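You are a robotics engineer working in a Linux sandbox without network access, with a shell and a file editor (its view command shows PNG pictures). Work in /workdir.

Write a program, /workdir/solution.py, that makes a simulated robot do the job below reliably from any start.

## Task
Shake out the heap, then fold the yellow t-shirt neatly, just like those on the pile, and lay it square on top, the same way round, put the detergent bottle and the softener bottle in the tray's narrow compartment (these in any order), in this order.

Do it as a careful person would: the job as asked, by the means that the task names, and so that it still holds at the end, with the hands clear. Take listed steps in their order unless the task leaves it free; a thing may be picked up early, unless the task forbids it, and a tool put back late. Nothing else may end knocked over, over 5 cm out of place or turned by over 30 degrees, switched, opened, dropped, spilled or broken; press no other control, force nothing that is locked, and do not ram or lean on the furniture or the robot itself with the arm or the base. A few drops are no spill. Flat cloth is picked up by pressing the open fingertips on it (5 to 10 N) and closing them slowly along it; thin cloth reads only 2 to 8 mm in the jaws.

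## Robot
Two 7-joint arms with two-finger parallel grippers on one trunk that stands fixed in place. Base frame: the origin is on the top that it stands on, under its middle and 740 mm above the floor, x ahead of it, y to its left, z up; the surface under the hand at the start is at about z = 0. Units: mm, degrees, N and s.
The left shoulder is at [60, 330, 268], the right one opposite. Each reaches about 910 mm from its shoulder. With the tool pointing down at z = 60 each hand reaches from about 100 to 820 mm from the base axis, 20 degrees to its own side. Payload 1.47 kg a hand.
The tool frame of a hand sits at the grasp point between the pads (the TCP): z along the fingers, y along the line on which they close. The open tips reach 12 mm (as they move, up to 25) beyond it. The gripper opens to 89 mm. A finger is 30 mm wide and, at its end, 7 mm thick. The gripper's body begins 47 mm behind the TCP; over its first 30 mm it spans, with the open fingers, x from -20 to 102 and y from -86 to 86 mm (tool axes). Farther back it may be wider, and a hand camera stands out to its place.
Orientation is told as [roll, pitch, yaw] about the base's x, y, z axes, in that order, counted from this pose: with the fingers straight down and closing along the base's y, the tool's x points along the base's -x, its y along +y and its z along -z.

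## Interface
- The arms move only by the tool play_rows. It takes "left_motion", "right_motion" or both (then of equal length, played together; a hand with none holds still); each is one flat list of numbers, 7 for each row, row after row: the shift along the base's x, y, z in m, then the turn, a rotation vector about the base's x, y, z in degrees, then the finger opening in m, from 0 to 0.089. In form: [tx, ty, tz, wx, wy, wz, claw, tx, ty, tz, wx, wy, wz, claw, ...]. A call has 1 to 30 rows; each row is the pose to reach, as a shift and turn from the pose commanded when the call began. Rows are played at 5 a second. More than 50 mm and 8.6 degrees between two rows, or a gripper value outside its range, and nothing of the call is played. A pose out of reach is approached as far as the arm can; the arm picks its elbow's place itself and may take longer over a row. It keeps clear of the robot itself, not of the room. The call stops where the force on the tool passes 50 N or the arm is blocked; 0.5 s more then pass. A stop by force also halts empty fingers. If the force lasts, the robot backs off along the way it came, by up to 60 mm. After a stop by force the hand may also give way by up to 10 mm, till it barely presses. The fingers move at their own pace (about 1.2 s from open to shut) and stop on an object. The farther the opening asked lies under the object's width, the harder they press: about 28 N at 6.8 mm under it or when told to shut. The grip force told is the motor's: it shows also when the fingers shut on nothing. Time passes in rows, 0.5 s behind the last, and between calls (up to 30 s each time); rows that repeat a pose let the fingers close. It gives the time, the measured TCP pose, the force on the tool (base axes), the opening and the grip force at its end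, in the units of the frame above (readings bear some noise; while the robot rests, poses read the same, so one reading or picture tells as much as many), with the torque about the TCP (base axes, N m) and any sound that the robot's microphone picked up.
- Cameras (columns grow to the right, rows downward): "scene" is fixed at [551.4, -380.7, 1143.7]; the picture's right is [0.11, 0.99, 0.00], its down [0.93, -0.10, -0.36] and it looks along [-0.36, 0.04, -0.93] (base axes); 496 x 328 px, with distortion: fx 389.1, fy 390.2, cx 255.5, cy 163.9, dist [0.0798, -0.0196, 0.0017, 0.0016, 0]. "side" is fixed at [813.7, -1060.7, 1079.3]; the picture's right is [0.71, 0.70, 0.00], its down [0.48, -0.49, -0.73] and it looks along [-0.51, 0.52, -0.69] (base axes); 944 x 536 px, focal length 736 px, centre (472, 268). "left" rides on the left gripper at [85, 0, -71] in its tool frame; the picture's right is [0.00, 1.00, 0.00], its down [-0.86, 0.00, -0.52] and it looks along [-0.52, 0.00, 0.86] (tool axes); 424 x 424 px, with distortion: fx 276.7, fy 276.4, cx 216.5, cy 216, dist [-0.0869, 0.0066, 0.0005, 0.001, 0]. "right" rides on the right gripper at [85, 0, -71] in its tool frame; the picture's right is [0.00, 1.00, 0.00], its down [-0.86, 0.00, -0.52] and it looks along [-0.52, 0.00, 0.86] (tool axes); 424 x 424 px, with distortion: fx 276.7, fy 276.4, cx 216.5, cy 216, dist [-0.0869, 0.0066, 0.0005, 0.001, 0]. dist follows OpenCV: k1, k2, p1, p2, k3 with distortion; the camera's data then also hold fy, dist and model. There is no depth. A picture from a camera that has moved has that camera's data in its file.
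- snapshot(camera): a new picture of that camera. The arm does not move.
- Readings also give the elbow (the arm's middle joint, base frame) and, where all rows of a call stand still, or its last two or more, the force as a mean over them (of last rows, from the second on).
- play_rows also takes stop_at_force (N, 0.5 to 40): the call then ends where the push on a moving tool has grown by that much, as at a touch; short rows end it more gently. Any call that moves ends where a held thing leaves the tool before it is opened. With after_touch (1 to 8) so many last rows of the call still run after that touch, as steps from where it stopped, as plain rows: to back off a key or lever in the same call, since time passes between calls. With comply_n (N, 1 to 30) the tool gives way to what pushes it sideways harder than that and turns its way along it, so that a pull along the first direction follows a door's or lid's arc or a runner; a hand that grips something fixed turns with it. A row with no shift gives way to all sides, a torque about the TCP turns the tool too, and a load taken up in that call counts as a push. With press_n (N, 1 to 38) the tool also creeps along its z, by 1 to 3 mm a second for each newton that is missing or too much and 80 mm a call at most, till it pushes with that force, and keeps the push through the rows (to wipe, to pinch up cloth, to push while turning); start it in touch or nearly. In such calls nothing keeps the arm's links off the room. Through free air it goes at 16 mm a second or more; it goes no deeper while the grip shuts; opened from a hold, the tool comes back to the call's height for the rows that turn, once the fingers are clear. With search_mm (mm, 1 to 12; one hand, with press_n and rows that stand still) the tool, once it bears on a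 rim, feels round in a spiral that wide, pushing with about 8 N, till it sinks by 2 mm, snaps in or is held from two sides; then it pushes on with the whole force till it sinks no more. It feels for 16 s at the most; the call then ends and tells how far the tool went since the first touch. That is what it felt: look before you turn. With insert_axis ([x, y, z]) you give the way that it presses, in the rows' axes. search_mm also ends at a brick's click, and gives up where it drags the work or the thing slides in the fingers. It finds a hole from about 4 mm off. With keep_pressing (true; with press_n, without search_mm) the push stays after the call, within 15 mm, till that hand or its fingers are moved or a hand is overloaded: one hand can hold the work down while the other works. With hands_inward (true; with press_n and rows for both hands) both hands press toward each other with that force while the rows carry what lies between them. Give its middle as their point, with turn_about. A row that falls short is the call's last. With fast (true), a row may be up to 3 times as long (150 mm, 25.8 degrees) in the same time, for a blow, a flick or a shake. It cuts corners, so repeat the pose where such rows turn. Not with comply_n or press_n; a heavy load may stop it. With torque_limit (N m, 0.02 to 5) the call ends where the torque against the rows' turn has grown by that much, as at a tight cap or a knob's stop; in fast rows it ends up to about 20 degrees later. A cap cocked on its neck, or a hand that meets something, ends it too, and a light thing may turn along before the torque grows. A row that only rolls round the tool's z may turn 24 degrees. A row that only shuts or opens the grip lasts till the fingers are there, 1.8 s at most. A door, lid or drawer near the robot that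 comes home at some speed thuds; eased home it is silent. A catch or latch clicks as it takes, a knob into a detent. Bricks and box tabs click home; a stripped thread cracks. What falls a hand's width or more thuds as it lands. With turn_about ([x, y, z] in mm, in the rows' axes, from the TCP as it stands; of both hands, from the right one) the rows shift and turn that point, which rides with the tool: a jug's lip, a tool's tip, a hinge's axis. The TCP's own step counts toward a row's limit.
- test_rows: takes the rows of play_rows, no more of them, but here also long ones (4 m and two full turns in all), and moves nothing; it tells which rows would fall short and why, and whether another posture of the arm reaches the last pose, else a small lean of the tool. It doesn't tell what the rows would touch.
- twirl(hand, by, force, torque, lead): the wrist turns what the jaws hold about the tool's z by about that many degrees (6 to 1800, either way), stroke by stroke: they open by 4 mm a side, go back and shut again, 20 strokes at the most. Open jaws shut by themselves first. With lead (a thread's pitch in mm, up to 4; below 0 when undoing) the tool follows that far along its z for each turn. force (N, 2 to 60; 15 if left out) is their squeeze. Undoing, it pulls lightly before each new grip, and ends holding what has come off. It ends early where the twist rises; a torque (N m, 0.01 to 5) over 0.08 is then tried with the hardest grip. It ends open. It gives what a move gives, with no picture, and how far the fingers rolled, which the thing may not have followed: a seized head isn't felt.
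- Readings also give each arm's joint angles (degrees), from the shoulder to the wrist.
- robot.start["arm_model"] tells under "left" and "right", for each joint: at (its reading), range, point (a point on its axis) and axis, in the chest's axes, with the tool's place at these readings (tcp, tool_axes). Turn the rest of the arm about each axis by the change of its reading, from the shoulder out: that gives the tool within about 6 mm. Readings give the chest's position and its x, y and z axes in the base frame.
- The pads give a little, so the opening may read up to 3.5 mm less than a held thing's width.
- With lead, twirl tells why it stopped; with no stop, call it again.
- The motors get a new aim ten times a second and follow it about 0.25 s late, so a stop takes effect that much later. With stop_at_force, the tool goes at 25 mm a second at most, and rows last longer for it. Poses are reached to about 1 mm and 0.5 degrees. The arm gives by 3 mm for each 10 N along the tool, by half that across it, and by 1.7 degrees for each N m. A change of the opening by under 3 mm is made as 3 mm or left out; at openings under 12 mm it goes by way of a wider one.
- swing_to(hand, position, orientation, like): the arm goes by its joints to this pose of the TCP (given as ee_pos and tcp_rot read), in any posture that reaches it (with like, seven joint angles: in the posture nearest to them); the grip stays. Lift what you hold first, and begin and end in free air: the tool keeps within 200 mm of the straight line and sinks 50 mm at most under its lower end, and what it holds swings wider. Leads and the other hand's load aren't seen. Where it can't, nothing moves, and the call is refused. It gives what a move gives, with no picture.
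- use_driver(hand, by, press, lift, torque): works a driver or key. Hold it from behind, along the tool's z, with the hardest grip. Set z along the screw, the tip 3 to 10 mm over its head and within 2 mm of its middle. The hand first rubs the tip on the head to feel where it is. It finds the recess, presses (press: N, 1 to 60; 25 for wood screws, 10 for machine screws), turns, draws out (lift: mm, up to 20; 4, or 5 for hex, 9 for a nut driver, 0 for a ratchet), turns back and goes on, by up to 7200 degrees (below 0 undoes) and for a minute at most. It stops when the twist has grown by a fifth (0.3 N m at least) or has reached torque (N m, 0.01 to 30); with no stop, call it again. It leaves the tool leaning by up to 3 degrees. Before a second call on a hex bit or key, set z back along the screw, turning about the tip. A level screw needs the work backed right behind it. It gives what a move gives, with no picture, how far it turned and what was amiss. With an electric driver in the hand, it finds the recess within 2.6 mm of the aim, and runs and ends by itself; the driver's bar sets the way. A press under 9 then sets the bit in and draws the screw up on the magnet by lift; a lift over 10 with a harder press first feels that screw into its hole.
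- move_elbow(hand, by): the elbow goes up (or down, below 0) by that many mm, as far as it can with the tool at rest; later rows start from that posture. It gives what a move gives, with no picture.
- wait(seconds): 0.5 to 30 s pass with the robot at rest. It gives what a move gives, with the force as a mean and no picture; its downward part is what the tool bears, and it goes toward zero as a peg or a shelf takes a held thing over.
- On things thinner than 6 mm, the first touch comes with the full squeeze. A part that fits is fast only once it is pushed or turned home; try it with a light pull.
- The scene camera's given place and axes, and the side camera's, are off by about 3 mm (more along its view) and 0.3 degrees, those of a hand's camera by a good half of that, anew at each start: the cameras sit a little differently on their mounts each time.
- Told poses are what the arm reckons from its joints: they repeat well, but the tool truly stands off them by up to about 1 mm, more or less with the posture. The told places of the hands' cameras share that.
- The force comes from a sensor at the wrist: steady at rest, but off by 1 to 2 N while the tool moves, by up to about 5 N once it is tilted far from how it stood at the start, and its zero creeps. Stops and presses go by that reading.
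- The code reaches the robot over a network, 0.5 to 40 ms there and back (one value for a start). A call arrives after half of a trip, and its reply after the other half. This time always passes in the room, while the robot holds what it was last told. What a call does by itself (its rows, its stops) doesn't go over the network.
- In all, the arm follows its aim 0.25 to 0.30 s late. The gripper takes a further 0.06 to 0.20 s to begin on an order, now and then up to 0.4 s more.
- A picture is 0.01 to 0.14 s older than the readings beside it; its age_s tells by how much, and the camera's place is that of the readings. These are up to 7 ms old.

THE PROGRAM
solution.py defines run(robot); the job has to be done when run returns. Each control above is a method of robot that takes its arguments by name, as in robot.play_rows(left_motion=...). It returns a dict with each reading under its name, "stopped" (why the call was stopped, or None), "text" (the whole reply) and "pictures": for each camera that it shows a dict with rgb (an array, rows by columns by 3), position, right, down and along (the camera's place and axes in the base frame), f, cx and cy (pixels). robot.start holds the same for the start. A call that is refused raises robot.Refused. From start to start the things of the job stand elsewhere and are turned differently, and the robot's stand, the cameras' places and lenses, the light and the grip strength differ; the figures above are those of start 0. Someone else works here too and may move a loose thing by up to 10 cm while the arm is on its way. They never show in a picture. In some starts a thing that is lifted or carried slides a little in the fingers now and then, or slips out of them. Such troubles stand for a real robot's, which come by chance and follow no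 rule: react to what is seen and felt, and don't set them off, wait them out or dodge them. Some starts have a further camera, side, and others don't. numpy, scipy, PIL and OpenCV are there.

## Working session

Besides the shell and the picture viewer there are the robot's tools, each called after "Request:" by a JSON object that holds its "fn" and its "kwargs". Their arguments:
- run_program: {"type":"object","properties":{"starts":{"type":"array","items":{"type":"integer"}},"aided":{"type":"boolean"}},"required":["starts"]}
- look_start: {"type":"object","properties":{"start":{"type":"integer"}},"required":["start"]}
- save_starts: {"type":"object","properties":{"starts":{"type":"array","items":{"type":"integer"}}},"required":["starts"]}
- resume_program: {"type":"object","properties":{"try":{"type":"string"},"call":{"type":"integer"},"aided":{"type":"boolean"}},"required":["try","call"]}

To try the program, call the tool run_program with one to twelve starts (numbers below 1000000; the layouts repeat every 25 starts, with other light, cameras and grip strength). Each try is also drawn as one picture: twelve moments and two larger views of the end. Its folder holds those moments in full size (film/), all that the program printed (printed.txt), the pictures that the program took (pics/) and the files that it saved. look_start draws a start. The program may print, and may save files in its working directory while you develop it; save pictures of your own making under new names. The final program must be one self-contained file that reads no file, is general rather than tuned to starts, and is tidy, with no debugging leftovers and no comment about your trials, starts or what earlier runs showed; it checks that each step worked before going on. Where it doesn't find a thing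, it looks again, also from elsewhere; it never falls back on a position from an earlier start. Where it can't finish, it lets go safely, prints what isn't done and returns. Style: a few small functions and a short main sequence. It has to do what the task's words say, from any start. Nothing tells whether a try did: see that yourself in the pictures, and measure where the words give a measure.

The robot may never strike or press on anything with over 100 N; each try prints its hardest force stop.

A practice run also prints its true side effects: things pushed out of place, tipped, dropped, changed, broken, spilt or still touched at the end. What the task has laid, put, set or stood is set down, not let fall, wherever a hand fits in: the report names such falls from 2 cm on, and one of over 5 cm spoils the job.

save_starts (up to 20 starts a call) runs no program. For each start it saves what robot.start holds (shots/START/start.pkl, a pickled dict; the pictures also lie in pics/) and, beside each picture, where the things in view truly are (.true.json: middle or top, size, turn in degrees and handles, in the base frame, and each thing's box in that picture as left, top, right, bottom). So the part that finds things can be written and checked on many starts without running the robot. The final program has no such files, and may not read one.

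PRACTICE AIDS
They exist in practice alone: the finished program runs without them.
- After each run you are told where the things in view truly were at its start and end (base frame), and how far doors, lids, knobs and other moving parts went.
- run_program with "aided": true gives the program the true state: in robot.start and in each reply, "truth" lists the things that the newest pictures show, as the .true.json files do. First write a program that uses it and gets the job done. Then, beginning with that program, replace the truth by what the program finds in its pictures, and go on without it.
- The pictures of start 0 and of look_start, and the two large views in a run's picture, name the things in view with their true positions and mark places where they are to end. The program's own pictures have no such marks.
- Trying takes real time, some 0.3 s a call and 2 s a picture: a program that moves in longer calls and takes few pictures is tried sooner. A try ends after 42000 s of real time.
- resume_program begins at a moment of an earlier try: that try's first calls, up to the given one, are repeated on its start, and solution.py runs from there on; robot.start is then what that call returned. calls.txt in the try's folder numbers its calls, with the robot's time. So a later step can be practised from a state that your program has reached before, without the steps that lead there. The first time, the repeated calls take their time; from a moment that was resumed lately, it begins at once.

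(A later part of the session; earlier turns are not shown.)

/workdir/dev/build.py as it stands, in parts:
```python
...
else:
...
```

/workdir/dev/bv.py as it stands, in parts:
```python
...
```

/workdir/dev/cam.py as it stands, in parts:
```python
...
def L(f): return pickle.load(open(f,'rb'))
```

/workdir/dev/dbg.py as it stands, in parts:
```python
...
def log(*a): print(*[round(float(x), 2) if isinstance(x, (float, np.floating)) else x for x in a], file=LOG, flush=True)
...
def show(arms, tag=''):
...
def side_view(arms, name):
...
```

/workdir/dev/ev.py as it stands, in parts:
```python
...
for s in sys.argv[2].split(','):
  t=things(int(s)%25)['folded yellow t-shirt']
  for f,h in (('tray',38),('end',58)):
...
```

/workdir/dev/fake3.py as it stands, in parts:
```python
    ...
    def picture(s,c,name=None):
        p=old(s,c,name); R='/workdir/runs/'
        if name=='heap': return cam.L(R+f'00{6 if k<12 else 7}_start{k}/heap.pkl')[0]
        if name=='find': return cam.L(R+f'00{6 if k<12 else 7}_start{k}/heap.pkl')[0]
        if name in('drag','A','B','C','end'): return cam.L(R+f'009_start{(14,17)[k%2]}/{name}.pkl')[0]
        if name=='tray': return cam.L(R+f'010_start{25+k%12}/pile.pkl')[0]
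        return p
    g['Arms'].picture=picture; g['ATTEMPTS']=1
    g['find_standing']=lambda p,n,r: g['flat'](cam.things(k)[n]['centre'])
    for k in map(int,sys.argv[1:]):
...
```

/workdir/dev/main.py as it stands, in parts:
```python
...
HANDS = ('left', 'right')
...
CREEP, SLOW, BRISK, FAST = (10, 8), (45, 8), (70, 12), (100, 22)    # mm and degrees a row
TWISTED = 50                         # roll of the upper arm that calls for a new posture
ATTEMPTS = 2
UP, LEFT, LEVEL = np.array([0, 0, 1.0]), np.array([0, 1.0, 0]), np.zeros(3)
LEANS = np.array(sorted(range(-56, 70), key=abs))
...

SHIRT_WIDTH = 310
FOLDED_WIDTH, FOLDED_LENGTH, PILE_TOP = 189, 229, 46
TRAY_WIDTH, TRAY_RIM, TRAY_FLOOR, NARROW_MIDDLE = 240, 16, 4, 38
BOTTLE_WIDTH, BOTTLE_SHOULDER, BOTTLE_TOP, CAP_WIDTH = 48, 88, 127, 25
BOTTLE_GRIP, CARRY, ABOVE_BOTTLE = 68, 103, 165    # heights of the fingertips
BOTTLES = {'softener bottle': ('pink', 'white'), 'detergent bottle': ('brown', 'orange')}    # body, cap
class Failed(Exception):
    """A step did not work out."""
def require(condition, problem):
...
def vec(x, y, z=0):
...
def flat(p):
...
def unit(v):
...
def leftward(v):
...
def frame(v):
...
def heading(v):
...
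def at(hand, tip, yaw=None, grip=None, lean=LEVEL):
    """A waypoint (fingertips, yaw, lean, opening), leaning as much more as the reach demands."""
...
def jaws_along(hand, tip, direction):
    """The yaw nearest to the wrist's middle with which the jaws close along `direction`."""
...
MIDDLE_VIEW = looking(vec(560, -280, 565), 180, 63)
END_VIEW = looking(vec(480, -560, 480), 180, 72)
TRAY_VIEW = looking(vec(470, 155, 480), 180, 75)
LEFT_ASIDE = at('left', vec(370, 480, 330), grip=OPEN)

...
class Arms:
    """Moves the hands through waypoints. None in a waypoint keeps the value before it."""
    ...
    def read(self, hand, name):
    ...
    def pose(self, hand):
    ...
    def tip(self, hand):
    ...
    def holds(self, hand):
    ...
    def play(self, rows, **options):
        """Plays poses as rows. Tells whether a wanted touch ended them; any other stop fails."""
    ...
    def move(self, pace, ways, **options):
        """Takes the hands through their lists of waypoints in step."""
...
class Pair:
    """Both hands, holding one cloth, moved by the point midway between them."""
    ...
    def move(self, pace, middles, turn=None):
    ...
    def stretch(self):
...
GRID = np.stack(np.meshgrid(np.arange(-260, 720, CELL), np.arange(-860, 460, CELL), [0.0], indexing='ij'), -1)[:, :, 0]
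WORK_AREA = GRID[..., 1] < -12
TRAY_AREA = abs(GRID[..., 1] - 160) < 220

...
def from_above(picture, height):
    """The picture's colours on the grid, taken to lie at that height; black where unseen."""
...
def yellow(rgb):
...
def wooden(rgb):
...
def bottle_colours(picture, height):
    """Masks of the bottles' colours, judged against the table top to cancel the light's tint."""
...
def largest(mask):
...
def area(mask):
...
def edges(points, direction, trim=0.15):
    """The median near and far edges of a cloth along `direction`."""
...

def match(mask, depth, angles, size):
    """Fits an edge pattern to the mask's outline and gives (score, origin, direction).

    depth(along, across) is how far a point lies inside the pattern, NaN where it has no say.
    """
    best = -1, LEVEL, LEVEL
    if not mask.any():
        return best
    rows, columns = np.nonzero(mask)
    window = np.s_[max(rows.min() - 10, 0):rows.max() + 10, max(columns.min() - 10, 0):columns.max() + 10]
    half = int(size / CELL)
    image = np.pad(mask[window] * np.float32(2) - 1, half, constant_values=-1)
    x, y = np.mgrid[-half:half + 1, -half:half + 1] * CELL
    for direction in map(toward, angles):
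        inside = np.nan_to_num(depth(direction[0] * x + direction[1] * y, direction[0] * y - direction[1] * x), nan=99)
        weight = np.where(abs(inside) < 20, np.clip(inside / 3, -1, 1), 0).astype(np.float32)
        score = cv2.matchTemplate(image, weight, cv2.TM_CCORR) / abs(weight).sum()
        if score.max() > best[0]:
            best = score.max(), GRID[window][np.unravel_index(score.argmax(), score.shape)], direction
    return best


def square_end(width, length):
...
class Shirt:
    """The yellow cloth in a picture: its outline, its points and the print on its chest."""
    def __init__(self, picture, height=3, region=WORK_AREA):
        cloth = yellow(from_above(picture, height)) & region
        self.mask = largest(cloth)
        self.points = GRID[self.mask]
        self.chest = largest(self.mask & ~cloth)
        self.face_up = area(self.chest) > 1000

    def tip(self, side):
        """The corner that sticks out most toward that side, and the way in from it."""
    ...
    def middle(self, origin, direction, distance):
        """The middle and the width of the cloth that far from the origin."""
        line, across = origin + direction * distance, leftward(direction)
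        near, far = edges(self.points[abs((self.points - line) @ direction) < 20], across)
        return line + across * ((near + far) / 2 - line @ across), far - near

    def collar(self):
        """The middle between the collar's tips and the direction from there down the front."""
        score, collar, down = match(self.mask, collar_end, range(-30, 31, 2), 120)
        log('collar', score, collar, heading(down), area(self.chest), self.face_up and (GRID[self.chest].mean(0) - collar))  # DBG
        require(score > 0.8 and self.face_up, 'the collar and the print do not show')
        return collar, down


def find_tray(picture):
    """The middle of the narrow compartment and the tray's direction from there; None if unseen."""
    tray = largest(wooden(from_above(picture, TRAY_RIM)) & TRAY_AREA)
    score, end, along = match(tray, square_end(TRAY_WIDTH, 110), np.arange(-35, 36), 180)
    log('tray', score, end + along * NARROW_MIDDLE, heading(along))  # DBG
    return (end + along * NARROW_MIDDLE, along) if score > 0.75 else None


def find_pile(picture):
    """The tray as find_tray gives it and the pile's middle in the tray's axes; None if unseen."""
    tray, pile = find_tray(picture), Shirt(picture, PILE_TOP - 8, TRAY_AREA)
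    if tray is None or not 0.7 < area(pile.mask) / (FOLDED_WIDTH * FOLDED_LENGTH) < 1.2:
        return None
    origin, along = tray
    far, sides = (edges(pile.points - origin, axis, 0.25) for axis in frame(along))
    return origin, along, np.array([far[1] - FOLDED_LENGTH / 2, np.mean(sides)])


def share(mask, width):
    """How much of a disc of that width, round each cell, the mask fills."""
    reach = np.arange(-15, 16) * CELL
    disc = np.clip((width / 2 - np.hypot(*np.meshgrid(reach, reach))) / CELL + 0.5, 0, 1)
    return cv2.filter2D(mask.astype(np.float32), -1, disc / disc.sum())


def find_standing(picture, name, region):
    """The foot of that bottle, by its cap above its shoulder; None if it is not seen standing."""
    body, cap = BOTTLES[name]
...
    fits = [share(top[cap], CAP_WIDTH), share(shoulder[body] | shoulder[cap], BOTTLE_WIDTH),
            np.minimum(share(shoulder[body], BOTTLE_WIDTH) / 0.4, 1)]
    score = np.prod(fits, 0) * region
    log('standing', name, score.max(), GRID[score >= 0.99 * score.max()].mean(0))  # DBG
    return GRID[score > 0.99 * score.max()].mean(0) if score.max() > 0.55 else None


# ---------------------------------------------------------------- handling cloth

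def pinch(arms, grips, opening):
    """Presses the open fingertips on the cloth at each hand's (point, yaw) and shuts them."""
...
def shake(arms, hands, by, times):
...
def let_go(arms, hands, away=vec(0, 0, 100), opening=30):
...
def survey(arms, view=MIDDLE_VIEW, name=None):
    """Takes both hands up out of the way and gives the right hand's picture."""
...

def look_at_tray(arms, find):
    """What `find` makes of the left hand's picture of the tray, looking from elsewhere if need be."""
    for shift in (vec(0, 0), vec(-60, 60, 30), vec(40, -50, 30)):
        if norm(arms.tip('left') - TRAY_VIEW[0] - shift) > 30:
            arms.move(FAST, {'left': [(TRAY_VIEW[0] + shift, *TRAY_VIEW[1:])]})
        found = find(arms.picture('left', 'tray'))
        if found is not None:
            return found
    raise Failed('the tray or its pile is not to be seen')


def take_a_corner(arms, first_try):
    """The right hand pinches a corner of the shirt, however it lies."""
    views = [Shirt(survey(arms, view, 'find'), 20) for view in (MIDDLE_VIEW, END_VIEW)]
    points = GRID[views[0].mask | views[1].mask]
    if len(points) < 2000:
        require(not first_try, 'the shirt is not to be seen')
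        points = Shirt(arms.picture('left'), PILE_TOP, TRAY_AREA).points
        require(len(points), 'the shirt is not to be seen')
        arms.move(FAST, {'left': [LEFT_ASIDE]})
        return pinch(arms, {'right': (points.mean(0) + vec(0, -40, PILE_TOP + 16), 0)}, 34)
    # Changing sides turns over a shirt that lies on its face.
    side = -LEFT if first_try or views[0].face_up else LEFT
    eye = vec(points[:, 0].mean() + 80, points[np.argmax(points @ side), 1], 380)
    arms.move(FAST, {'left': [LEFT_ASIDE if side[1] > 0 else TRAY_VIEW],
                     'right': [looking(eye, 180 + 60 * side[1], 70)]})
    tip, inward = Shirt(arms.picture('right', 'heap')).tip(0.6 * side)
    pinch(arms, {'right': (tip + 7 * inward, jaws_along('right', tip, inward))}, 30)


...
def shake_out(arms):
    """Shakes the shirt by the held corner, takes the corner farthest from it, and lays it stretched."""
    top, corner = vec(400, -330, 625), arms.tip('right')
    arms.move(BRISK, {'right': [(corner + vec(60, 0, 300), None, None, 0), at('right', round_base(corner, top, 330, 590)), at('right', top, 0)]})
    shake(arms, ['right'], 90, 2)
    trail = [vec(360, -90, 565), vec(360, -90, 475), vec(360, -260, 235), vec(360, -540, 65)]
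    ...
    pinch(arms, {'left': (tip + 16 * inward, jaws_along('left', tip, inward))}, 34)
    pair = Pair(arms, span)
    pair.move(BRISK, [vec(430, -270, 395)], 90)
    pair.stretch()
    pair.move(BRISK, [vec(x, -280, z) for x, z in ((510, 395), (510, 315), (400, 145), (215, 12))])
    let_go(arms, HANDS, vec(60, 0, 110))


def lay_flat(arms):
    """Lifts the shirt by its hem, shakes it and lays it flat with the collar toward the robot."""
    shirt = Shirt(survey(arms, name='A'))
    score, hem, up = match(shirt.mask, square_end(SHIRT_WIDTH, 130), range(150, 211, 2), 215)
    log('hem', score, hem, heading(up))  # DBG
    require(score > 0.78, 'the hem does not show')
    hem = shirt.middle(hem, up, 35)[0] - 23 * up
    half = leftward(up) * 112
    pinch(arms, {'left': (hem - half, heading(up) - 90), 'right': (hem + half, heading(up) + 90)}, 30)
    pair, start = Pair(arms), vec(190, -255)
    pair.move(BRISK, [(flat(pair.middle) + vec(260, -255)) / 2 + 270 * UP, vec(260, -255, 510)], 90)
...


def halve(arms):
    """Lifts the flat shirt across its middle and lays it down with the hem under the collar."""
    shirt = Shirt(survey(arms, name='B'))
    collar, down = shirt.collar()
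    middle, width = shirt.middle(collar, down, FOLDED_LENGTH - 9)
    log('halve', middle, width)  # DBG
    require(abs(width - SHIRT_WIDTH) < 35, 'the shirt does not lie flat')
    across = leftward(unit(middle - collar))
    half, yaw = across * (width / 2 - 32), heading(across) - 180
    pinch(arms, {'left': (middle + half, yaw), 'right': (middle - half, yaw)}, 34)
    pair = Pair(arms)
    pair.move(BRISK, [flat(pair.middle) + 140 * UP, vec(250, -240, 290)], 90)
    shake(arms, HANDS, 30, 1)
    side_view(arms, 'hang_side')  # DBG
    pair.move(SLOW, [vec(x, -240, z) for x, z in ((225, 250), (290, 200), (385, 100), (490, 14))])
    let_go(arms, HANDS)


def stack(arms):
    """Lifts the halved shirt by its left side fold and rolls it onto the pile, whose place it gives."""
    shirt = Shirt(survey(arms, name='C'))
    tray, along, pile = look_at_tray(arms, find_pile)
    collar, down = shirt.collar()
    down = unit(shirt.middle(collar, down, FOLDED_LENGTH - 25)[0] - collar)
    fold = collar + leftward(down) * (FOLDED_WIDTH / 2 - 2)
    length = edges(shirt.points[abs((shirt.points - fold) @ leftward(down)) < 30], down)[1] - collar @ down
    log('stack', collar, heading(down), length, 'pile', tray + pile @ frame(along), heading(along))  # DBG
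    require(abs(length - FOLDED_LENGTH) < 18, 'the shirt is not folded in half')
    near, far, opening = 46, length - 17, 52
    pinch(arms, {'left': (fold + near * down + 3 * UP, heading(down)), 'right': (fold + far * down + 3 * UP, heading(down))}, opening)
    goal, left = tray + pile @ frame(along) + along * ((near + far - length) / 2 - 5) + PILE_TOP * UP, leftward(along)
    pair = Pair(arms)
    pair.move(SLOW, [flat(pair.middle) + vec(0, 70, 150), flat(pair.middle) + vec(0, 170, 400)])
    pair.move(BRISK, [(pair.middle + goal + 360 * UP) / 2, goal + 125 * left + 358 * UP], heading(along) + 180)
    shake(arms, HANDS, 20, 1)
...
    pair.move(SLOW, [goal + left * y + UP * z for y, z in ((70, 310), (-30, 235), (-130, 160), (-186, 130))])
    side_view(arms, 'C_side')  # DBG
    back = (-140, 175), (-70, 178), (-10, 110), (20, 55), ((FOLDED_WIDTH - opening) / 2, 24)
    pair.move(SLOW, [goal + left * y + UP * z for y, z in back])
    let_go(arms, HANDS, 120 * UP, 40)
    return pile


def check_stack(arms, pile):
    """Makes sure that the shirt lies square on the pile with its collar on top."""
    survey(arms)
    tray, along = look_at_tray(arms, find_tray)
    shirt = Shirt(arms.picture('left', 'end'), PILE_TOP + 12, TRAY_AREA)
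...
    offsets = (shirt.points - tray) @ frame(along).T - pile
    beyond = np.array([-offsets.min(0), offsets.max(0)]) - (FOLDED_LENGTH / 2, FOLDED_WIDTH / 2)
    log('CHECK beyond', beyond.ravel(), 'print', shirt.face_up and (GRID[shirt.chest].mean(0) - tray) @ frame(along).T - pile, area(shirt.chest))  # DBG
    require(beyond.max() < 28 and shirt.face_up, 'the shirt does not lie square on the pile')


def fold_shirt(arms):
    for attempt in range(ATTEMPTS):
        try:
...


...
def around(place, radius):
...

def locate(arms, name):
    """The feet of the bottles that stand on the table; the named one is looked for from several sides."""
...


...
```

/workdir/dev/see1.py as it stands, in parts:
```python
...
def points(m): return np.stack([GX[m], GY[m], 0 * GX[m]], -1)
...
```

```bash
cd /workdir/dev; cp main.py main_011.py; python3 - <<'E'
s=open('main.py').read()
def rep(a,b):
    global s
    assert s.count(a)==1,(s.count(a),a)
    s=s.replace(a,b)
def cut(a,b,new):
    global s
    i=s.index(a); j=s.index(b,i) if b else len(s)
    s=s[:i]+new+s[j:]
cut("def find_tray(picture):","def share(",'''def find_tray(picture):
    """The middle of the narrow compartment and the tray's direction from there."""
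    tray = largest(wooden(from_above(picture, TRAY_RIM)) & TRAY_AREA)
    score, end, along = match(tray, square_end(TRAY_WIDTH, 110), range(-35, 36), 180)
    log('tray', score, end + along * NARROW_MIDDLE, heading(along))  # DBG
    require(score > 0.7, 'the tray is not to be seen')
    return end + along * NARROW_MIDDLE, along


class Pile:
    """The shirts on the tray: their middle, and their bounds and top print in the tray's axes."""

    def __init__(self, picture, height):
        origin, self.along = find_tray(picture)
        shirt, axes = Shirt(picture, height, TRAY_AREA), frame(self.along)
        require(area(shirt.mask) > 0.7 * FOLDED_WIDTH * FOLDED_LENGTH and shirt.face_up, 'the pile is not to be seen')
        far, sides = (edges(shirt.points - origin, axis, 0.25) for axis in axes)
        self.middle = origin + (far[1] - FOLDED_LENGTH / 2, np.mean(sides)) @ axes
        self.bounds = np.percentile((shirt.points - origin) @ axes.T, [0.2, 99.8], axis=0)
        self.chest = axes @ (GRID[shirt.chest].mean(0) - origin)


''')
rep('''def match(mask, depth, angles, size):
    """Fits an edge pattern to the mask's outline and gives (score, origin, direction).
''','''def match(mask, depth, angles, size, allowed=ANYWHERE):
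    """Fits an edge pattern to the mask's outline and gives (score, origin, direction).
''')
rep("cv2.TM_CCORR) / abs(weight).sum()","cv2.TM_CCORR) / abs(weight).sum() * allowed[window]")
rep("WORK_AREA = GRID","ANYWHERE = np.ones(GRID.shape[:2], bool)\nWORK_AREA = GRID")
rep("""        score, collar, down = match(self.mask, collar_end, range(-30, 31, 2), 120)
        log('collar', score, collar, heading(down), area(self.chest), self.face_up and (GRID[self.chest].mean(0) - collar))  # DBG
        require(score > 0.8 and self.face_up, 'the collar and the print do not show')
""","""        require(self.face_up, 'the print does not show')
        score, collar, down = match(self.mask, collar_end, range(-14, 15, 2), 120, abs(GRID[..., 1] - self.points[:, 1].mean()) < 45)
        log('collar', score, collar, heading(down), area(self.chest), GRID[self.chest].mean(0) - collar)  # DBG
        require(score > 0.7, 'the collar does not show')
""")
cut("def find_standing(","# ---------------------------------------------------------------- handling cloth",'''def find_standing(picture, name, region=ANYWHERE):
    """The foot of that bottle, by its cap above its shoulder; None if it is not seen standing."""
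    body, cap = BOTTLES[name]
    top, shoulder = (bottle_colours(picture, height) for height in (BOTTLE_TOP, BOTTLE_SHOULDER))
    fits = [share(top[cap], CAP_WIDTH), 4 * (1 - share(top[cap], 2.4 * CAP_WIDTH)) - 1,
            share(shoulder[body] | shoulder[cap], BOTTLE_WIDTH), share(shoulder[body], BOTTLE_WIDTH) / 0.4]
    score = np.prod(np.clip(fits, 0, 1), 0) * region
    log('standing', name, score.max(), GRID[score >= 0.99 * score.max()].mean(0))  # DBG
    return GRID[score > 0.99 * score.max()].mean(0) if score.max() > 0.6 else None


''')
cut("def look_at_tray(","def take_a_corner(",'''def look_at_tray(arms, find, *arguments):
    """What `find` makes of the left hand's picture of the tray, looking from elsewhere if need be."""
    for shift in (vec(0, 0), vec(-60, 60, 30), vec(40, -50, 30)):
        if norm(arms.tip('left') - TRAY_VIEW[0] - shift) > 30:
            arms.move(FAST, {'left': [(TRAY_VIEW[0] + shift, *TRAY_VIEW[1:])]})
        try:
            return find(arms.picture('left', 'tray'), *arguments)
        except Failed as unseen:
            problem = unseen
    raise problem


''')
rep('''    pair = Pair(arms, span)
    pair.move(BRISK, [vec(430, -270, 395)], 90)
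    pair.stretch()
    pair.move(BRISK, [vec(x, -280, z) for x, z in ((510, 395), (510, 315), (400, 145), (215, 12))])
    let_go(arms, HANDS, vec(60, 0, 110))
''','''    spread(Pair(arms, span))


def spread(pair):
    """Stretches the shirt between the hands and lays it down, drawing it toward the robot."""
    pair.move(BRISK, [vec(430, -270, 395)], 90)
    pair.stretch()
    pair.move(BRISK, [vec(x, -280, z) for x, z in ((510, 395), (510, 315), (400, 145), (215, TRAY_RIM + 6))])
    let_go(pair.arms, HANDS, vec(60, 0, 110))


def find_hem(arms):
    """The hem's middle and the direction up the shirt. Spreads the shirt anew till the hem shows."""
    for tries_left in (2, 1, 0):
        shirt = Shirt(survey(arms, name='A'))
        score, hem, up = match(shirt.mask, square_end(SHIRT_WIDTH, 130), range(150, 211, 2), 215)
        log('hem', score, hem, heading(up))  # DBG
        if score > 0.8:
            return shirt.middle(hem, up, 35)[0] - 35 * up, up
        require(tries_left, 'the hem does not show')
        # Of a shirt spread by its diagonal, the far corner and the end farther from it are the cuffs.
        far = shirt.tip(vec(2, 0))
        end = max(shirt.tip(4 * LEFT), shirt.tip(-4 * LEFT), key=lambda corner: norm(corner[0] - far[0]))
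        corners = dict(zip(HANDS, sorted((far, end), key=lambda corner: -corner[0][1])))
        require(corners['left'][0][1] > -330, 'the shirt does not unfold')
        pinch(arms, {hand: (tip + 14 * inward, jaws_along(hand, tip, inward)) for hand, (tip, inward) in corners.items()}, 34)
        pair = Pair(arms)
        pair.span -= 25
        pair.move(BRISK, [flat(pair.middle) + 150 * UP])
        spread(pair)
''')
cut("    shirt = Shirt(survey(arms, name='A'))\n    score, hem, up = match(shirt.mask, square_end(SHIRT_WIDTH, 130), range(150, 211, 2), 215)\n    log('hem', score, hem, heading(up))  # DBG\n    require(score > 0.78","    pair, start = Pair(arms), vec(190",'''    hem, up = find_hem(arms)
    middle, half = hem + 12 * up, leftward(up) * 112
    pinch(arms, {'left': (middle - half, heading(up) - 90), 'right': (middle + half, heading(up) + 90)}, 30)
''')
cut("def stack(arms):","def fold_shirt(",'''def stack(arms):
    """Lifts the halved shirt by its left side fold and rolls it onto the pile, which it gives."""
    shirt = Shirt(survey(arms, name='C'))
    pile = look_at_tray(arms, Pile, PILE_TOP - 8)
    collar, down = shirt.collar()
    down = unit(shirt.middle(collar, down, FOLDED_LENGTH - 25)[0] - collar)
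    fold = collar + leftward(down) * (FOLDED_WIDTH / 2 - BULGE)
    length = edges(shirt.points[abs((shirt.points - fold) @ leftward(down)) < 30], down)[1] - collar @ down
    log('stack', collar, heading(down), length, 'pile', pile.middle, heading(pile.along))  # DBG
    require(abs(length - FOLDED_LENGTH) < 18 and abs(heading(down)) < 12, 'the shirt is not folded in half')
    near, far, opening = 45, length - 17, 52
    pinch(arms, {'left': (fold + near * down + 3 * UP, heading(down)), 'right': (fold + far * down + 3 * UP, heading(down))}, opening)
    goal, left = pile.middle + pile.along * ((near + far - length) / 2 - 6) + PILE_TOP * UP, leftward(pile.along)
    pair = Pair(arms)
    pair.move(SLOW, [flat(pair.middle) + vec(0, 70, 150), flat(pair.middle) + vec(0, 170, 390)])
    pair.move(BRISK, [(pair.middle + goal + 350 * UP) / 2, goal + 133 * left + 346 * UP], heading(pile.along) + 180)
    shake(arms, HANDS, 20, 1)
    show(arms, 'over'); side_view(arms, 'over_side')  # DBG
    out = (78, 298), (-22, 223), (-122, 148), (-174, 120)
    back = (-130, 165), (-62, 168), (-8, 104), (18, 52), (60, 24)
    for way in (out, back):
        pair.move(SLOW, [goal + left * y + UP * z for y, z in way])
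    let_go(arms, HANDS, 120 * UP, 40)
    return pile


def check_stack(arms, before):
    """Makes sure that the shirt covers the pile as it was, the same way round."""
    survey(arms)
    arms.picture('left', 'end'); side_view(arms, 'end_side')  # DBG
    after = look_at_tray(arms, Pile, PILE_TOP + 12)
    log('CHECK', (after.bounds - before.bounds).ravel(), 'print', after.chest - before.chest)  # DBG
    require(abs(after.bounds - before.bounds).max() < 22 and abs(after.chest - before.chest).max() < 24,
            'the shirt does not lie square on the pile')


''')
rep("FOLDED_WIDTH, FOLDED_LENGTH, PILE_TOP = 189, 229, 46\n","FOLDED_WIDTH, FOLDED_LENGTH, PILE_TOP = 189, 229, 46\nBULGE = 14                           # how far a pinched fold spreads once it is let go\n")
rep("ATTEMPTS = 2\n","SHIRT_ATTEMPTS, BOTTLE_ATTEMPTS = 2, 24\n")
rep("for attempt in range(ATTEMPTS):","for attempt in range(SHIRT_ATTEMPTS):")
cut("def locate(arms, name):",None,'''def locate(arms, names):
    """The feet of those bottles that are seen standing, on the table or in the tray."""
    feet = {}
    for hand, view in (('right', END_VIEW), ('left', END_VIEW), ('right', MIDDLE_VIEW)):
        picture = survey(arms, view, 'bottles') if hand == 'right' else arms.picture(hand, 'bottles')
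        found = {name: find_standing(picture, name, TABLE) for name in names if name not in feet}
        feet.update({name: foot for name, foot in found.items() if foot is not None})
        if len(feet) == len(names):
            break
    return feet


def take_bottle(arms, name, foot, others):
    """Grips the bottle from above, with the jaws clear of the others, and lifts it a little."""
    if foot[1] > GATE[1]:
        arms.move(FAST, {'left': [LEFT_ASIDE], 'right': [at('right', MIDWAY + 300 * UP)]})
    near = [other - foot for other in others if norm(other - foot) < 130]
    yaw = jaws_along('right', foot, leftward(near[0]) if near else vec(1, 0))
    for _ in range(5):
        arms.move(FAST, {'right': [at('right', foot + ABOVE_BOTTLE * UP, yaw, BOTTLE_WIDTH + 34)]})
        aim, foot = foot, find_standing(arms.picture('right', 'near'), name, around(foot, 150))
        require(foot is not None, 'it is no longer where it was')
        if norm(foot - aim) < 10:
            break
    blocked = arms.move(SLOW, {'right': [at('right', foot + z * UP, yaw) for z in (ABOVE_BOTTLE - 25, BOTTLE_GRIP)]}, stop_at_force=6)
    require(not blocked, 'the fingers met something on their way down')
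    arms.play({'right': [(*arms.pose('right')[:3], BOTTLE_WIDTH + play) for play in (8, -8, -8)]})
    show(arms, 'gripped')  # DBG
    require(arms.holds('right'), 'the fingers missed it')
    arms.move(SLOW, {'right': [at('right', foot + CARRY * UP, yaw)]})


def carry(arms, points, yaw):
    arms.move(SLOW, {'right': [at('right', point + CARRY * UP, yaw) for point in points]})
    require(arms.holds('right'), 'it left the hand')


def stand_in_tray(arms, name, offset):
    """Carries the held bottle to the narrow compartment and stands it that far left of the middle."""
    here = flat(arms.tip('right'))
    carry(arms, [here] + [point for point in (MIDWAY, GATE) if point[1] > here[1]], 90)
    if here[1] > GATE[1]:
        carry(arms, [vec(here[0], GATE[1])], 90)
    tray, along = look_at_tray(arms, find_tray)
    slot = tray + leftward(along) * offset
    arms.move(FAST, {'left': [LEFT_ASIDE]})
    carry(arms, [tray - 170 * leftward(along), slot], heading(along) + 90)
    set_down(arms)
    require(find_standing(arms.picture('right', 'put'), name, around(slot, 20)) is not None, 'it does not stand in the tray')


def set_down(arms):
    """Lowers a held bottle till it stands, lets go and rises clear of it."""
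    here = flat(arms.tip('right'))
    if arms.holds('right') and arms.grip['right'] < BOTTLE_WIDTH:
        arms.move(CREEP, {'right': [(here + (BOTTLE_GRIP - 10) * UP, None, None, None)]}, stop_at_force=3)
        show(arms, 'down')  # DBG
    arms.play({'right': [(*arms.pose('right')[:3], BOTTLE_WIDTH + play) for play in (12, 32)]})
    arms.move(SLOW, {'right': [(here + (ABOVE_BOTTLE + 25) * UP, None, None, None)]})


def stow_bottles(arms):
    """Stands both bottles in the narrow compartment, always the one nearer to it first."""
    waiting, slots = list(BOTTLES), [28, -62]
    for _ in range(BOTTLE_ATTEMPTS):
        try:
            feet = locate(arms, BOTTLES)
            seen = [name for name in waiting if name in feet]
            require(seen, 'no bottle is to be seen')
            name = max(seen, key=lambda name: feet[name][1] + 0.3 * feet[name][0])
            take_bottle(arms, name, feet.pop(name), feet.values())
            stand_in_tray(arms, name, slots[-len(waiting)])
            waiting.remove(name)
        except Failed as problem:
            print('Going for a bottle again:', problem)
            log('FAILED', problem); show(arms, 'failed')  # DBG
            if arms.tip('right')[2] < ABOVE_BOTTLE:
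                set_down(arms)
        if not waiting:
            return
    raise Failed(f'the {" and the ".join(waiting)} could not be put in the tray')


def run(robot):
    arms = Arms(robot)
    for step in STEPS:
        try:
            step(arms)
        except Failed as problem:
            print('Not done:', problem)
    survey(arms)
    arms.picture('left', 'final'); show(arms, 'final')  # DBG


STEPS = fold_shirt, stow_bottles
''')
rep("LEFT_ASIDE = ","MIDWAY, GATE = vec(440, -330), vec(300, -100)    # the bottles' way, wide of the right arm's base\nLEFT_ASIDE = ")
rep("TRAY_AREA = ","TABLE = (abs(GRID[..., 0] - 380) < 260) & (abs(GRID[..., 1] + 240) < 580)\nTRAY_AREA = ")
open('main.py','w').write(s)
E
echo "STEPS = stow_bottles,; BOTTLE_ATTEMPTS = 10" > only_bottles.py; python3 bv.py; cat > cv.py <<'E'
import glob
from cam import *
LOG=[]
g={'log':lambda *a:LOG.append(a)}; exec(open('main.py').read(),g); globals().update({k:v for k,v in g.items() if k not in('project',)})
np.set_printoptions(precision=0,suppress=True,linewidth=220)
for d in sorted(glob.glob('/workdir/runs/011*')):
    out=[]
    for f in 'BC':
        try: p,tr=L(f'{d}/{f}.pkl')
        except: continue
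        try: Shirt(p).collar()
        except Failed as e: out.append(str(e))
        n=[t for t in tr if t['name']=='yellow t-shirt'][0]['neck']
        out.append((f,round(float(LOG[-1][1]),2),(LOG[-1][2]-n)[:2].astype(int).tolist(),round(LOG[-1][3])))
    try:
        a,b=Pile(L(f'{d}/tray.pkl')[0],38),Pile(L(f'{d}/end.pkl')[0],58); out+=[(b.bounds-a.bounds).ravel(),b.chest-a.chest]
    except Exception as e: out.append(repr(e)[:40])
    print(d[-2:],*out)
E
python3 cv.py
```

```text
('bottles', 'soft', 'work', np.True_) score 0.98..1.00 mean [2.6 1.2] max [5.8 3.6]
('bottles', 'dete', 'work', np.True_) score 0.80..0.93 mean [1.1 0.7] max [4.  3.3]
('near00', 'soft', 'work', np.True_) score 0.88..1.00 mean [-2.4 -0.2] max [5. 3.]
('near00', 'dete', 'work', np.True_) score 0.72..0.91 mean [-0.7 -0.4] max [6. 4.]
('end', 'soft', 'work', np.True_) score 0.00..0.00 mean [-74. 258.] max [ 74. 258.]
('end', 'dete', 'work', np.True_) score 0.00..0.00 mean [-147.  439.] max [147. 439.]
('end', 'dete', 'tray', np.False_) FALSE max 0.21
('far1', 'soft', 'tray', np.True_) score 0.00..0.00 mean [-122.9 -368.7] max [445. 447.]
('far1', 'dete', 'work', np.True_) score 0.80..0.93 mean [1.  0.6] max [3. 2.]
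('near10', 'soft', 'tray', np.True_) score 0.00..0.00 mean [ -18.5 -408.6] max [ 82. 447.]
('near10', 'dete', 'work', np.True_) score 0.83..0.92 mean [1.2 0.2] max [3. 2.]
('put0', 'soft', 'tray', np.True_) score 0.89..0.99 mean [-2.1 -0.1] max [4. 2.]
('put0', 'dete', 'work', np.True_) score 0.00..0.00 mean [-236.9  440. ] max [328. 459.]
('put0', 'dete', 'tray', np.False_) FALSE max 0.64
('put1', 'soft', 'tray', np.True_) score 0.83..0.99 mean [-1.5  1.2] max [5. 6.]
('put1', 'dete', 'tray', np.True_) score 0.89..0.99 mean [-0.2 -0.1] max [3. 2.]
('end', 'soft', 'tray', np.True_) score 0.84..0.98 mean [-0.   0.2] max [7. 4.]
('end', 'dete', 'tray', np.True_) score 0.84..0.97 mean [-0.2  0.7] max [6. 5.]
50 ('B', 0.98, [-13, -1], 2) ('C', 0.87, [-22, 4], -2) [ 8. -6.  3. 12.] [12. -4.]
51 ('B', 0.82, [1, -5], 4) ('C', 0.86, [-51, 139], -6) [-4. -2. 25. 13.] [ 19. -21.]
52 ('B', 0.91, [-13, 1], 4) ('C', 0.97, [-14, 0], 0) [-2. -6.  6. 12.] [-2.  3.]
53 ('B', 0.98, [-10, -1], 0) ('C', 0.97, [-14, 1], 0) [-4. -3.  2.  9.] [-2. -3.]
54 ('B', 0.96, [-13, -1], 2) ('C', 0.96, [-16, 2], 2) [-5. -3. -2. 13.] [-4.  3.]
55 ('B', 0.95, [-11, 2], 0) ('C', 0.96, [-15, 3], 0) [-6. -2.  0. 14.] [-1. -4.]
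56 ('B', 0.98, [-13, -2], -2) ('C', 0.86, [-20, 0], 0) [ 5. -7.  0. 13.] [-0. -3.]
57 FileNotFoundError(2, 'No such file or di
58 ('B', 0.97, [-19, -2], 2) ('C', 0.82, [-33, 12], -2) [ -8. -12.   6.  14.] [11. -9.]
59 ('B', 0.92, [-14, 2], 4) ('C', 0.82, [-26, 12], 0) [ 1. -7.  5.  6.] [  8. -12.]
60 ('B', 0.96, [-14, -2], 0) ('C', 0.89, [-16, 1], 4) [-3. -5. -1. 12.] [-6. -6.]
61 ('B', 0.97, [-13, -3], 2) ('C', 0.83, [-25, -4], 2) [ -2. -10.   6.  14.] [ 7. -4.]
```

```bash
cd /workdir/dev; cat > cv2_.py <<'E'
import glob
from cam import *
LOG=[]
g={'log':lambda *a:LOG.append(a)}; exec(open('main.py').read(),g); globals().update({k:v for k,v in g.items() if k not in('project',)})
np.set_printoptions(precision=0,suppress=True,linewidth=220)
def pr(p,h=3):
    s=Shirt(p,h); c=yellow(from_above(p,h)); m=ndi.binary_opening(s.mask&~c); return s,GRID[m].mean(0),area(m)
for d in sorted(glob.glob('/workdir/runs/011*')+glob.glob('/workdir/runs/009_start1[47]')+glob.glob('/workdir/runs/009_start2[03]')):
    try: (pb,tb),(pc,tc)=L(f'{d}/B.pkl'),L(f'{d}/C.pkl')
    except: continue
    tb,tc=[[t for t in tr if t['name']=='yellow t-shirt'][0] for tr in (tb,tc)]
    B,cb,ab=pr(pb); col,dn=B.collar(); mid,w=B.middle(col,dn,220); dn=unit(mid-col); off=frame(dn)@(cb-col)
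    C,cc,ac=pr(pc,8); sc,fold,up=match(C.mask,square_end(315,45),range(165,196),170); c2=cc-off@frame(-up)
    m2,w2=C.middle(fold,up,25)
    print(d[-2:],off,ab,ac,'fold %.2f'%sc,round(heading(-up)),round(heading(m2-c2)),round(w2),'collar-neck',(c2-tc['neck'])[:2],'len',round(norm(fold-c2)),'hem',(np.array(tc['own_corners'][:2])-c2)[:,:2].ravel())
E
python3 cv2_.py
```

```text
14 [141.  -8.] 4924.0 5016.0 fold 0.85 0 -3 324 collar-neck [-16. -12.] len 248 hem [ 146. -160.   58.   97.]
17 [139.  -6.] 4788.0 5280.0 fold 0.93 0 -1 316 collar-neck [-13.  -4.] len 227 hem [  57. -156.   40.  130.]
20 [142.  -7.] 4788.0 5028.0 fold 0.91 -1 -1 312 collar-neck [-14.  10.] len 248 hem [ 113. -122.  128.  134.]
23 [139. -12.] 4944.0 5252.0 fold 0.97 -2 -2 317 collar-neck [-14.  18.] len 242 hem [ 107. -144.  146.  156.]
50 [143. -10.] 5524.0 5340.0 fold 0.96 -2 -3 315 collar-neck [-17.   4.] len 221 hem [   8. -151.   33.  154.]
51 [144.  -6.] 4788.0 4668.0 fold 0.86 0 1 398 collar-neck [-25.  67.] len 214 hem [ 14. -16.  96. 179.]
52 [137.  -7.] 5292.0 5200.0 fold 0.95 -1 -2 317 collar-neck [-10.   1.] len 226 hem [  26. -160.   86.  120.]
53 [147.  -6.] 5000.0 5040.0 fold 0.92 0 0 326 collar-neck [-11.  -5.] len 227 hem [  23. -164.   26.  156.]
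54 [143.  -6.] 5564.0 5508.0 fold 0.96 0 0 322 collar-neck [-13.  -0.] len 225 hem [  25. -154.   20.  156.]
55 [149.  -7.] 5612.0 5500.0 fold 0.93 -2 -3 321 collar-neck [-12.   5.] len 227 hem [  19. -172.   35.  137.]
56 [144. -10.] 5280.0 5180.0 fold 0.93 0 -1 324 collar-neck [-13.   1.] len 223 hem [   6. -139.   27.  152.]
58 [143.  -7.] 5092.0 5100.0 fold 0.94 -2 -2 321 collar-neck [-17.   3.] len 218 hem [   4. -159.   25.  146.]
59 [146.  -5.] 5548.0 5472.0 fold 0.93 0 0 326 collar-neck [-15.   1.] len 220 hem [   7. -161.    7.  152.]
60 [140.  -8.] 5460.0 5356.0 fold 0.95 0 0 318 collar-neck [-11.   5.] len 219 hem [  12. -162.   31.  129.]
61 [145.  -4.] 5524.0 5392.0 fold 0.95 1 1 322 collar-neck [-17.  -8.] len 220 hem [  20. -170.    7.  141.]
```

```bash
cd /workdir/dev; python3 - <<'E'
s=open('main.py').read()
def rep(a,b):
    global s
    assert s.count(a)==1,(s.count(a),a)
    s=s.replace(a,b)
def cut(a,b,new):
    global s
    i=s.index(a); j=s.index(b,i) if b else len(s)
    s=s[:i]+new+s[j:]
rep('''        self.chest = largest(self.mask & ~cloth)
        self.face_up = area(self.chest) > 1000
''','''        self.print = ndi.binary_opening(self.mask & ~cloth)
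        self.face_up = area(largest(self.print)) > 1500

    def chest(self):
        """The middle of the print."""
        require(self.face_up, 'the front of the shirt does not show')
        return GRID[self.print].mean(0)
''')
cut("    def collar(self):","def find_tray(","\n")
s=s.replace("far - near\n\n\n\ndef find_tray","far - near\n\n\ndef find_tray")
rep(" and shirt.face_up, 'the pile is not",", 'the pile is not")
rep("axes @ (GRID[shirt.chest].mean(0) - origin)","axes @ (shirt.chest() - origin)")
cut("def halve(arms):","    pinch(arms, {'left': (middle + half, yaw)",'''def halve(arms):
    """Lifts the flat shirt across its middle and lays it down with the hem under the collar.

    Gives the print's place from the collar, which tells the collar once the hem lies beneath it.
    """
    shirt = Shirt(survey(arms, name='B'))
    chest = shirt.chest()
    score, collar, down = match(shirt.mask, collar_end, range(-14, 15, 2), 120, abs(GRID[..., 1] - chest[1]) < 45)
    require(score > 0.7, 'the collar does not show')
    middle, width = shirt.middle(collar, down, FOLDED_LENGTH - 4)
    log('halve', score, collar, heading(down), middle, width, chest - collar)  # DBG
    require(abs(width - SHIRT_WIDTH) < 25, 'the shirt does not lie flat')
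    down = unit(middle - collar)
    half, yaw = leftward(down) * (width / 2 - 32), heading(down) - 90
''')
rep("((225, 250), (290, 200), (385, 100), (490, 14))])\n    let_go(arms, HANDS)\n","((225, 250), (290, 200), (385, 100), (490, 14))])\n    let_go(arms, HANDS)\n    return frame(down) @ (chest - collar)\n")
cut("def stack(arms):","    near, far, opening = 45",'''def stack(arms, chest):
    """Lifts the halved shirt by its left side fold and rolls it onto the pile, which it gives."""
    shirt = Shirt(survey(arms, name='C'), 8)
    score, end, up = match(shirt.mask, square_end(SHIRT_WIDTH, 45), range(165, 196), 170)
    down, width = -up, shirt.middle(end, up, 25)[1]
    collar = shirt.chest() - chest @ frame(down)
    length, aside = frame(down) @ (end - collar)
    log('stack', score, collar, heading(down), length, aside, width)  # DBG
    require(score > 0.8 and abs(length - FOLDED_LENGTH) < 18 and abs(aside) < 22 and width < SHIRT_WIDTH + 40,
            'the shirt is not folded in half')
    pile = look_at_tray(arms, Pile, PILE_TOP - 8)
    fold = collar + leftward(down) * (FOLDED_WIDTH / 2 - BULGE)
''')
rep("            halve(arms)\n            return check_stack(arms, stack(arms))","            return check_stack(arms, stack(arms, halve(arms)))")
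rep("SHIRT_WIDTH = 310","SHIRT_WIDTH = 315")
open('main.py','w').write(s)
E
python3 build.py dev; sed -i "s/g\['ATTEMPTS'\]=1/g['SHIRT_ATTEMPTS']=1/; s/lambda p,n,r: /lambda p,n,r=0: /; s/R+f'009_start{(14,17)\[k%2\]}/R+f'011_start{(52,59)[k%2]}/" fake3.py; python3 fake3.py 0 1 3 | cut -c1-170; python3 build.py dev only_bottles.py
```

```text
start 0
call 28 ['shake:491', 'lay_flat:613'] ('right', 'elbow') 0 [ 264. -368.  480.] [ -56. -312.  542.] [ -9. -33.  -1. 103.  -0. 121.  80.]
call 48 ['pinch:467', 'stack:658'] near 6 24 parts 5.0 4.0 [ 320. -151.  108.] [ 489. -154.  108.]
call 51 ['stack:661', 'fold_shirt:689'] near 4 25 parts 5.0 4.0 [320. -64. 215.] [489. -67. 215.]
call 52 ['stack:662', 'fold_shirt:689'] near 3 25 parts 5.0 4.0 [276. 237. 411.] [441. 267. 411.]
call 53 ['shake:491', 'stack:663'] near 0 21 parts 5.0 4.0 [276. 237. 391.] [441. 267. 391.]
call 55 ['stack:668', 'fold_shirt:689'] near 9 7 parts 5.0 4.0 [328. -49. 191.] [494. -20. 191.]
call 56 ['stack:668', 'fold_shirt:689'] near 0 9 parts 5.0 4.0 [324. -27. 213.] [490.   2. 213.]
call 58 ['let_go:500', 'stack:669'] near 3 14 parts 9.0 7.0 [296. 227. 234.] [458. 205. 214.]
  time 134 calls 96
start 1
call 28 ['shake:491', 'lay_flat:613'] ('right', 'elbow') 2 [ 264. -368.  480.] [ -55. -312.  542.] [ -9. -33.  -1. 102.  -0. 121.  80.]
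call 58 ['let_go:500', 'stack:669'] near 0 23 parts 9.0 7.0 [313. 229. 130.] [473. 212. 129.]
  time 136 calls 96
start 3
call 28 ['shake:491', 'lay_flat:613'] ('right', 'elbow') 2 [ 264. -368.  480.] [ -55. -312.  542.] [ -9. -33.  -1. 102.  -0. 121.  80.]
call 52 ['stack:662', 'fold_shirt:689'] near 5 20 parts 9.0 6.0 [382. 272. 406.] [543. 288. 408.]
call 53 ['shake:491', 'stack:663'] near 0 17 parts 5.0 4.0 [382. 272. 386.] [543. 288. 388.]
call 55 ['stack:668', 'fold_shirt:689'] near 9 5 parts 5.0 4.0 [419. -15. 191.] [581.   2. 191.]
call 56 ['stack:668', 'fold_shirt:689'] near 0 7 parts 5.0 4.0 [416.   6. 213.] [579.  23. 213.]
call 58 ['let_go:500', 'stack:669'] near 3 12 parts 9.0 7.0 [394. 249. 229.] [552. 227. 214.]
  time 133 calls 96
```

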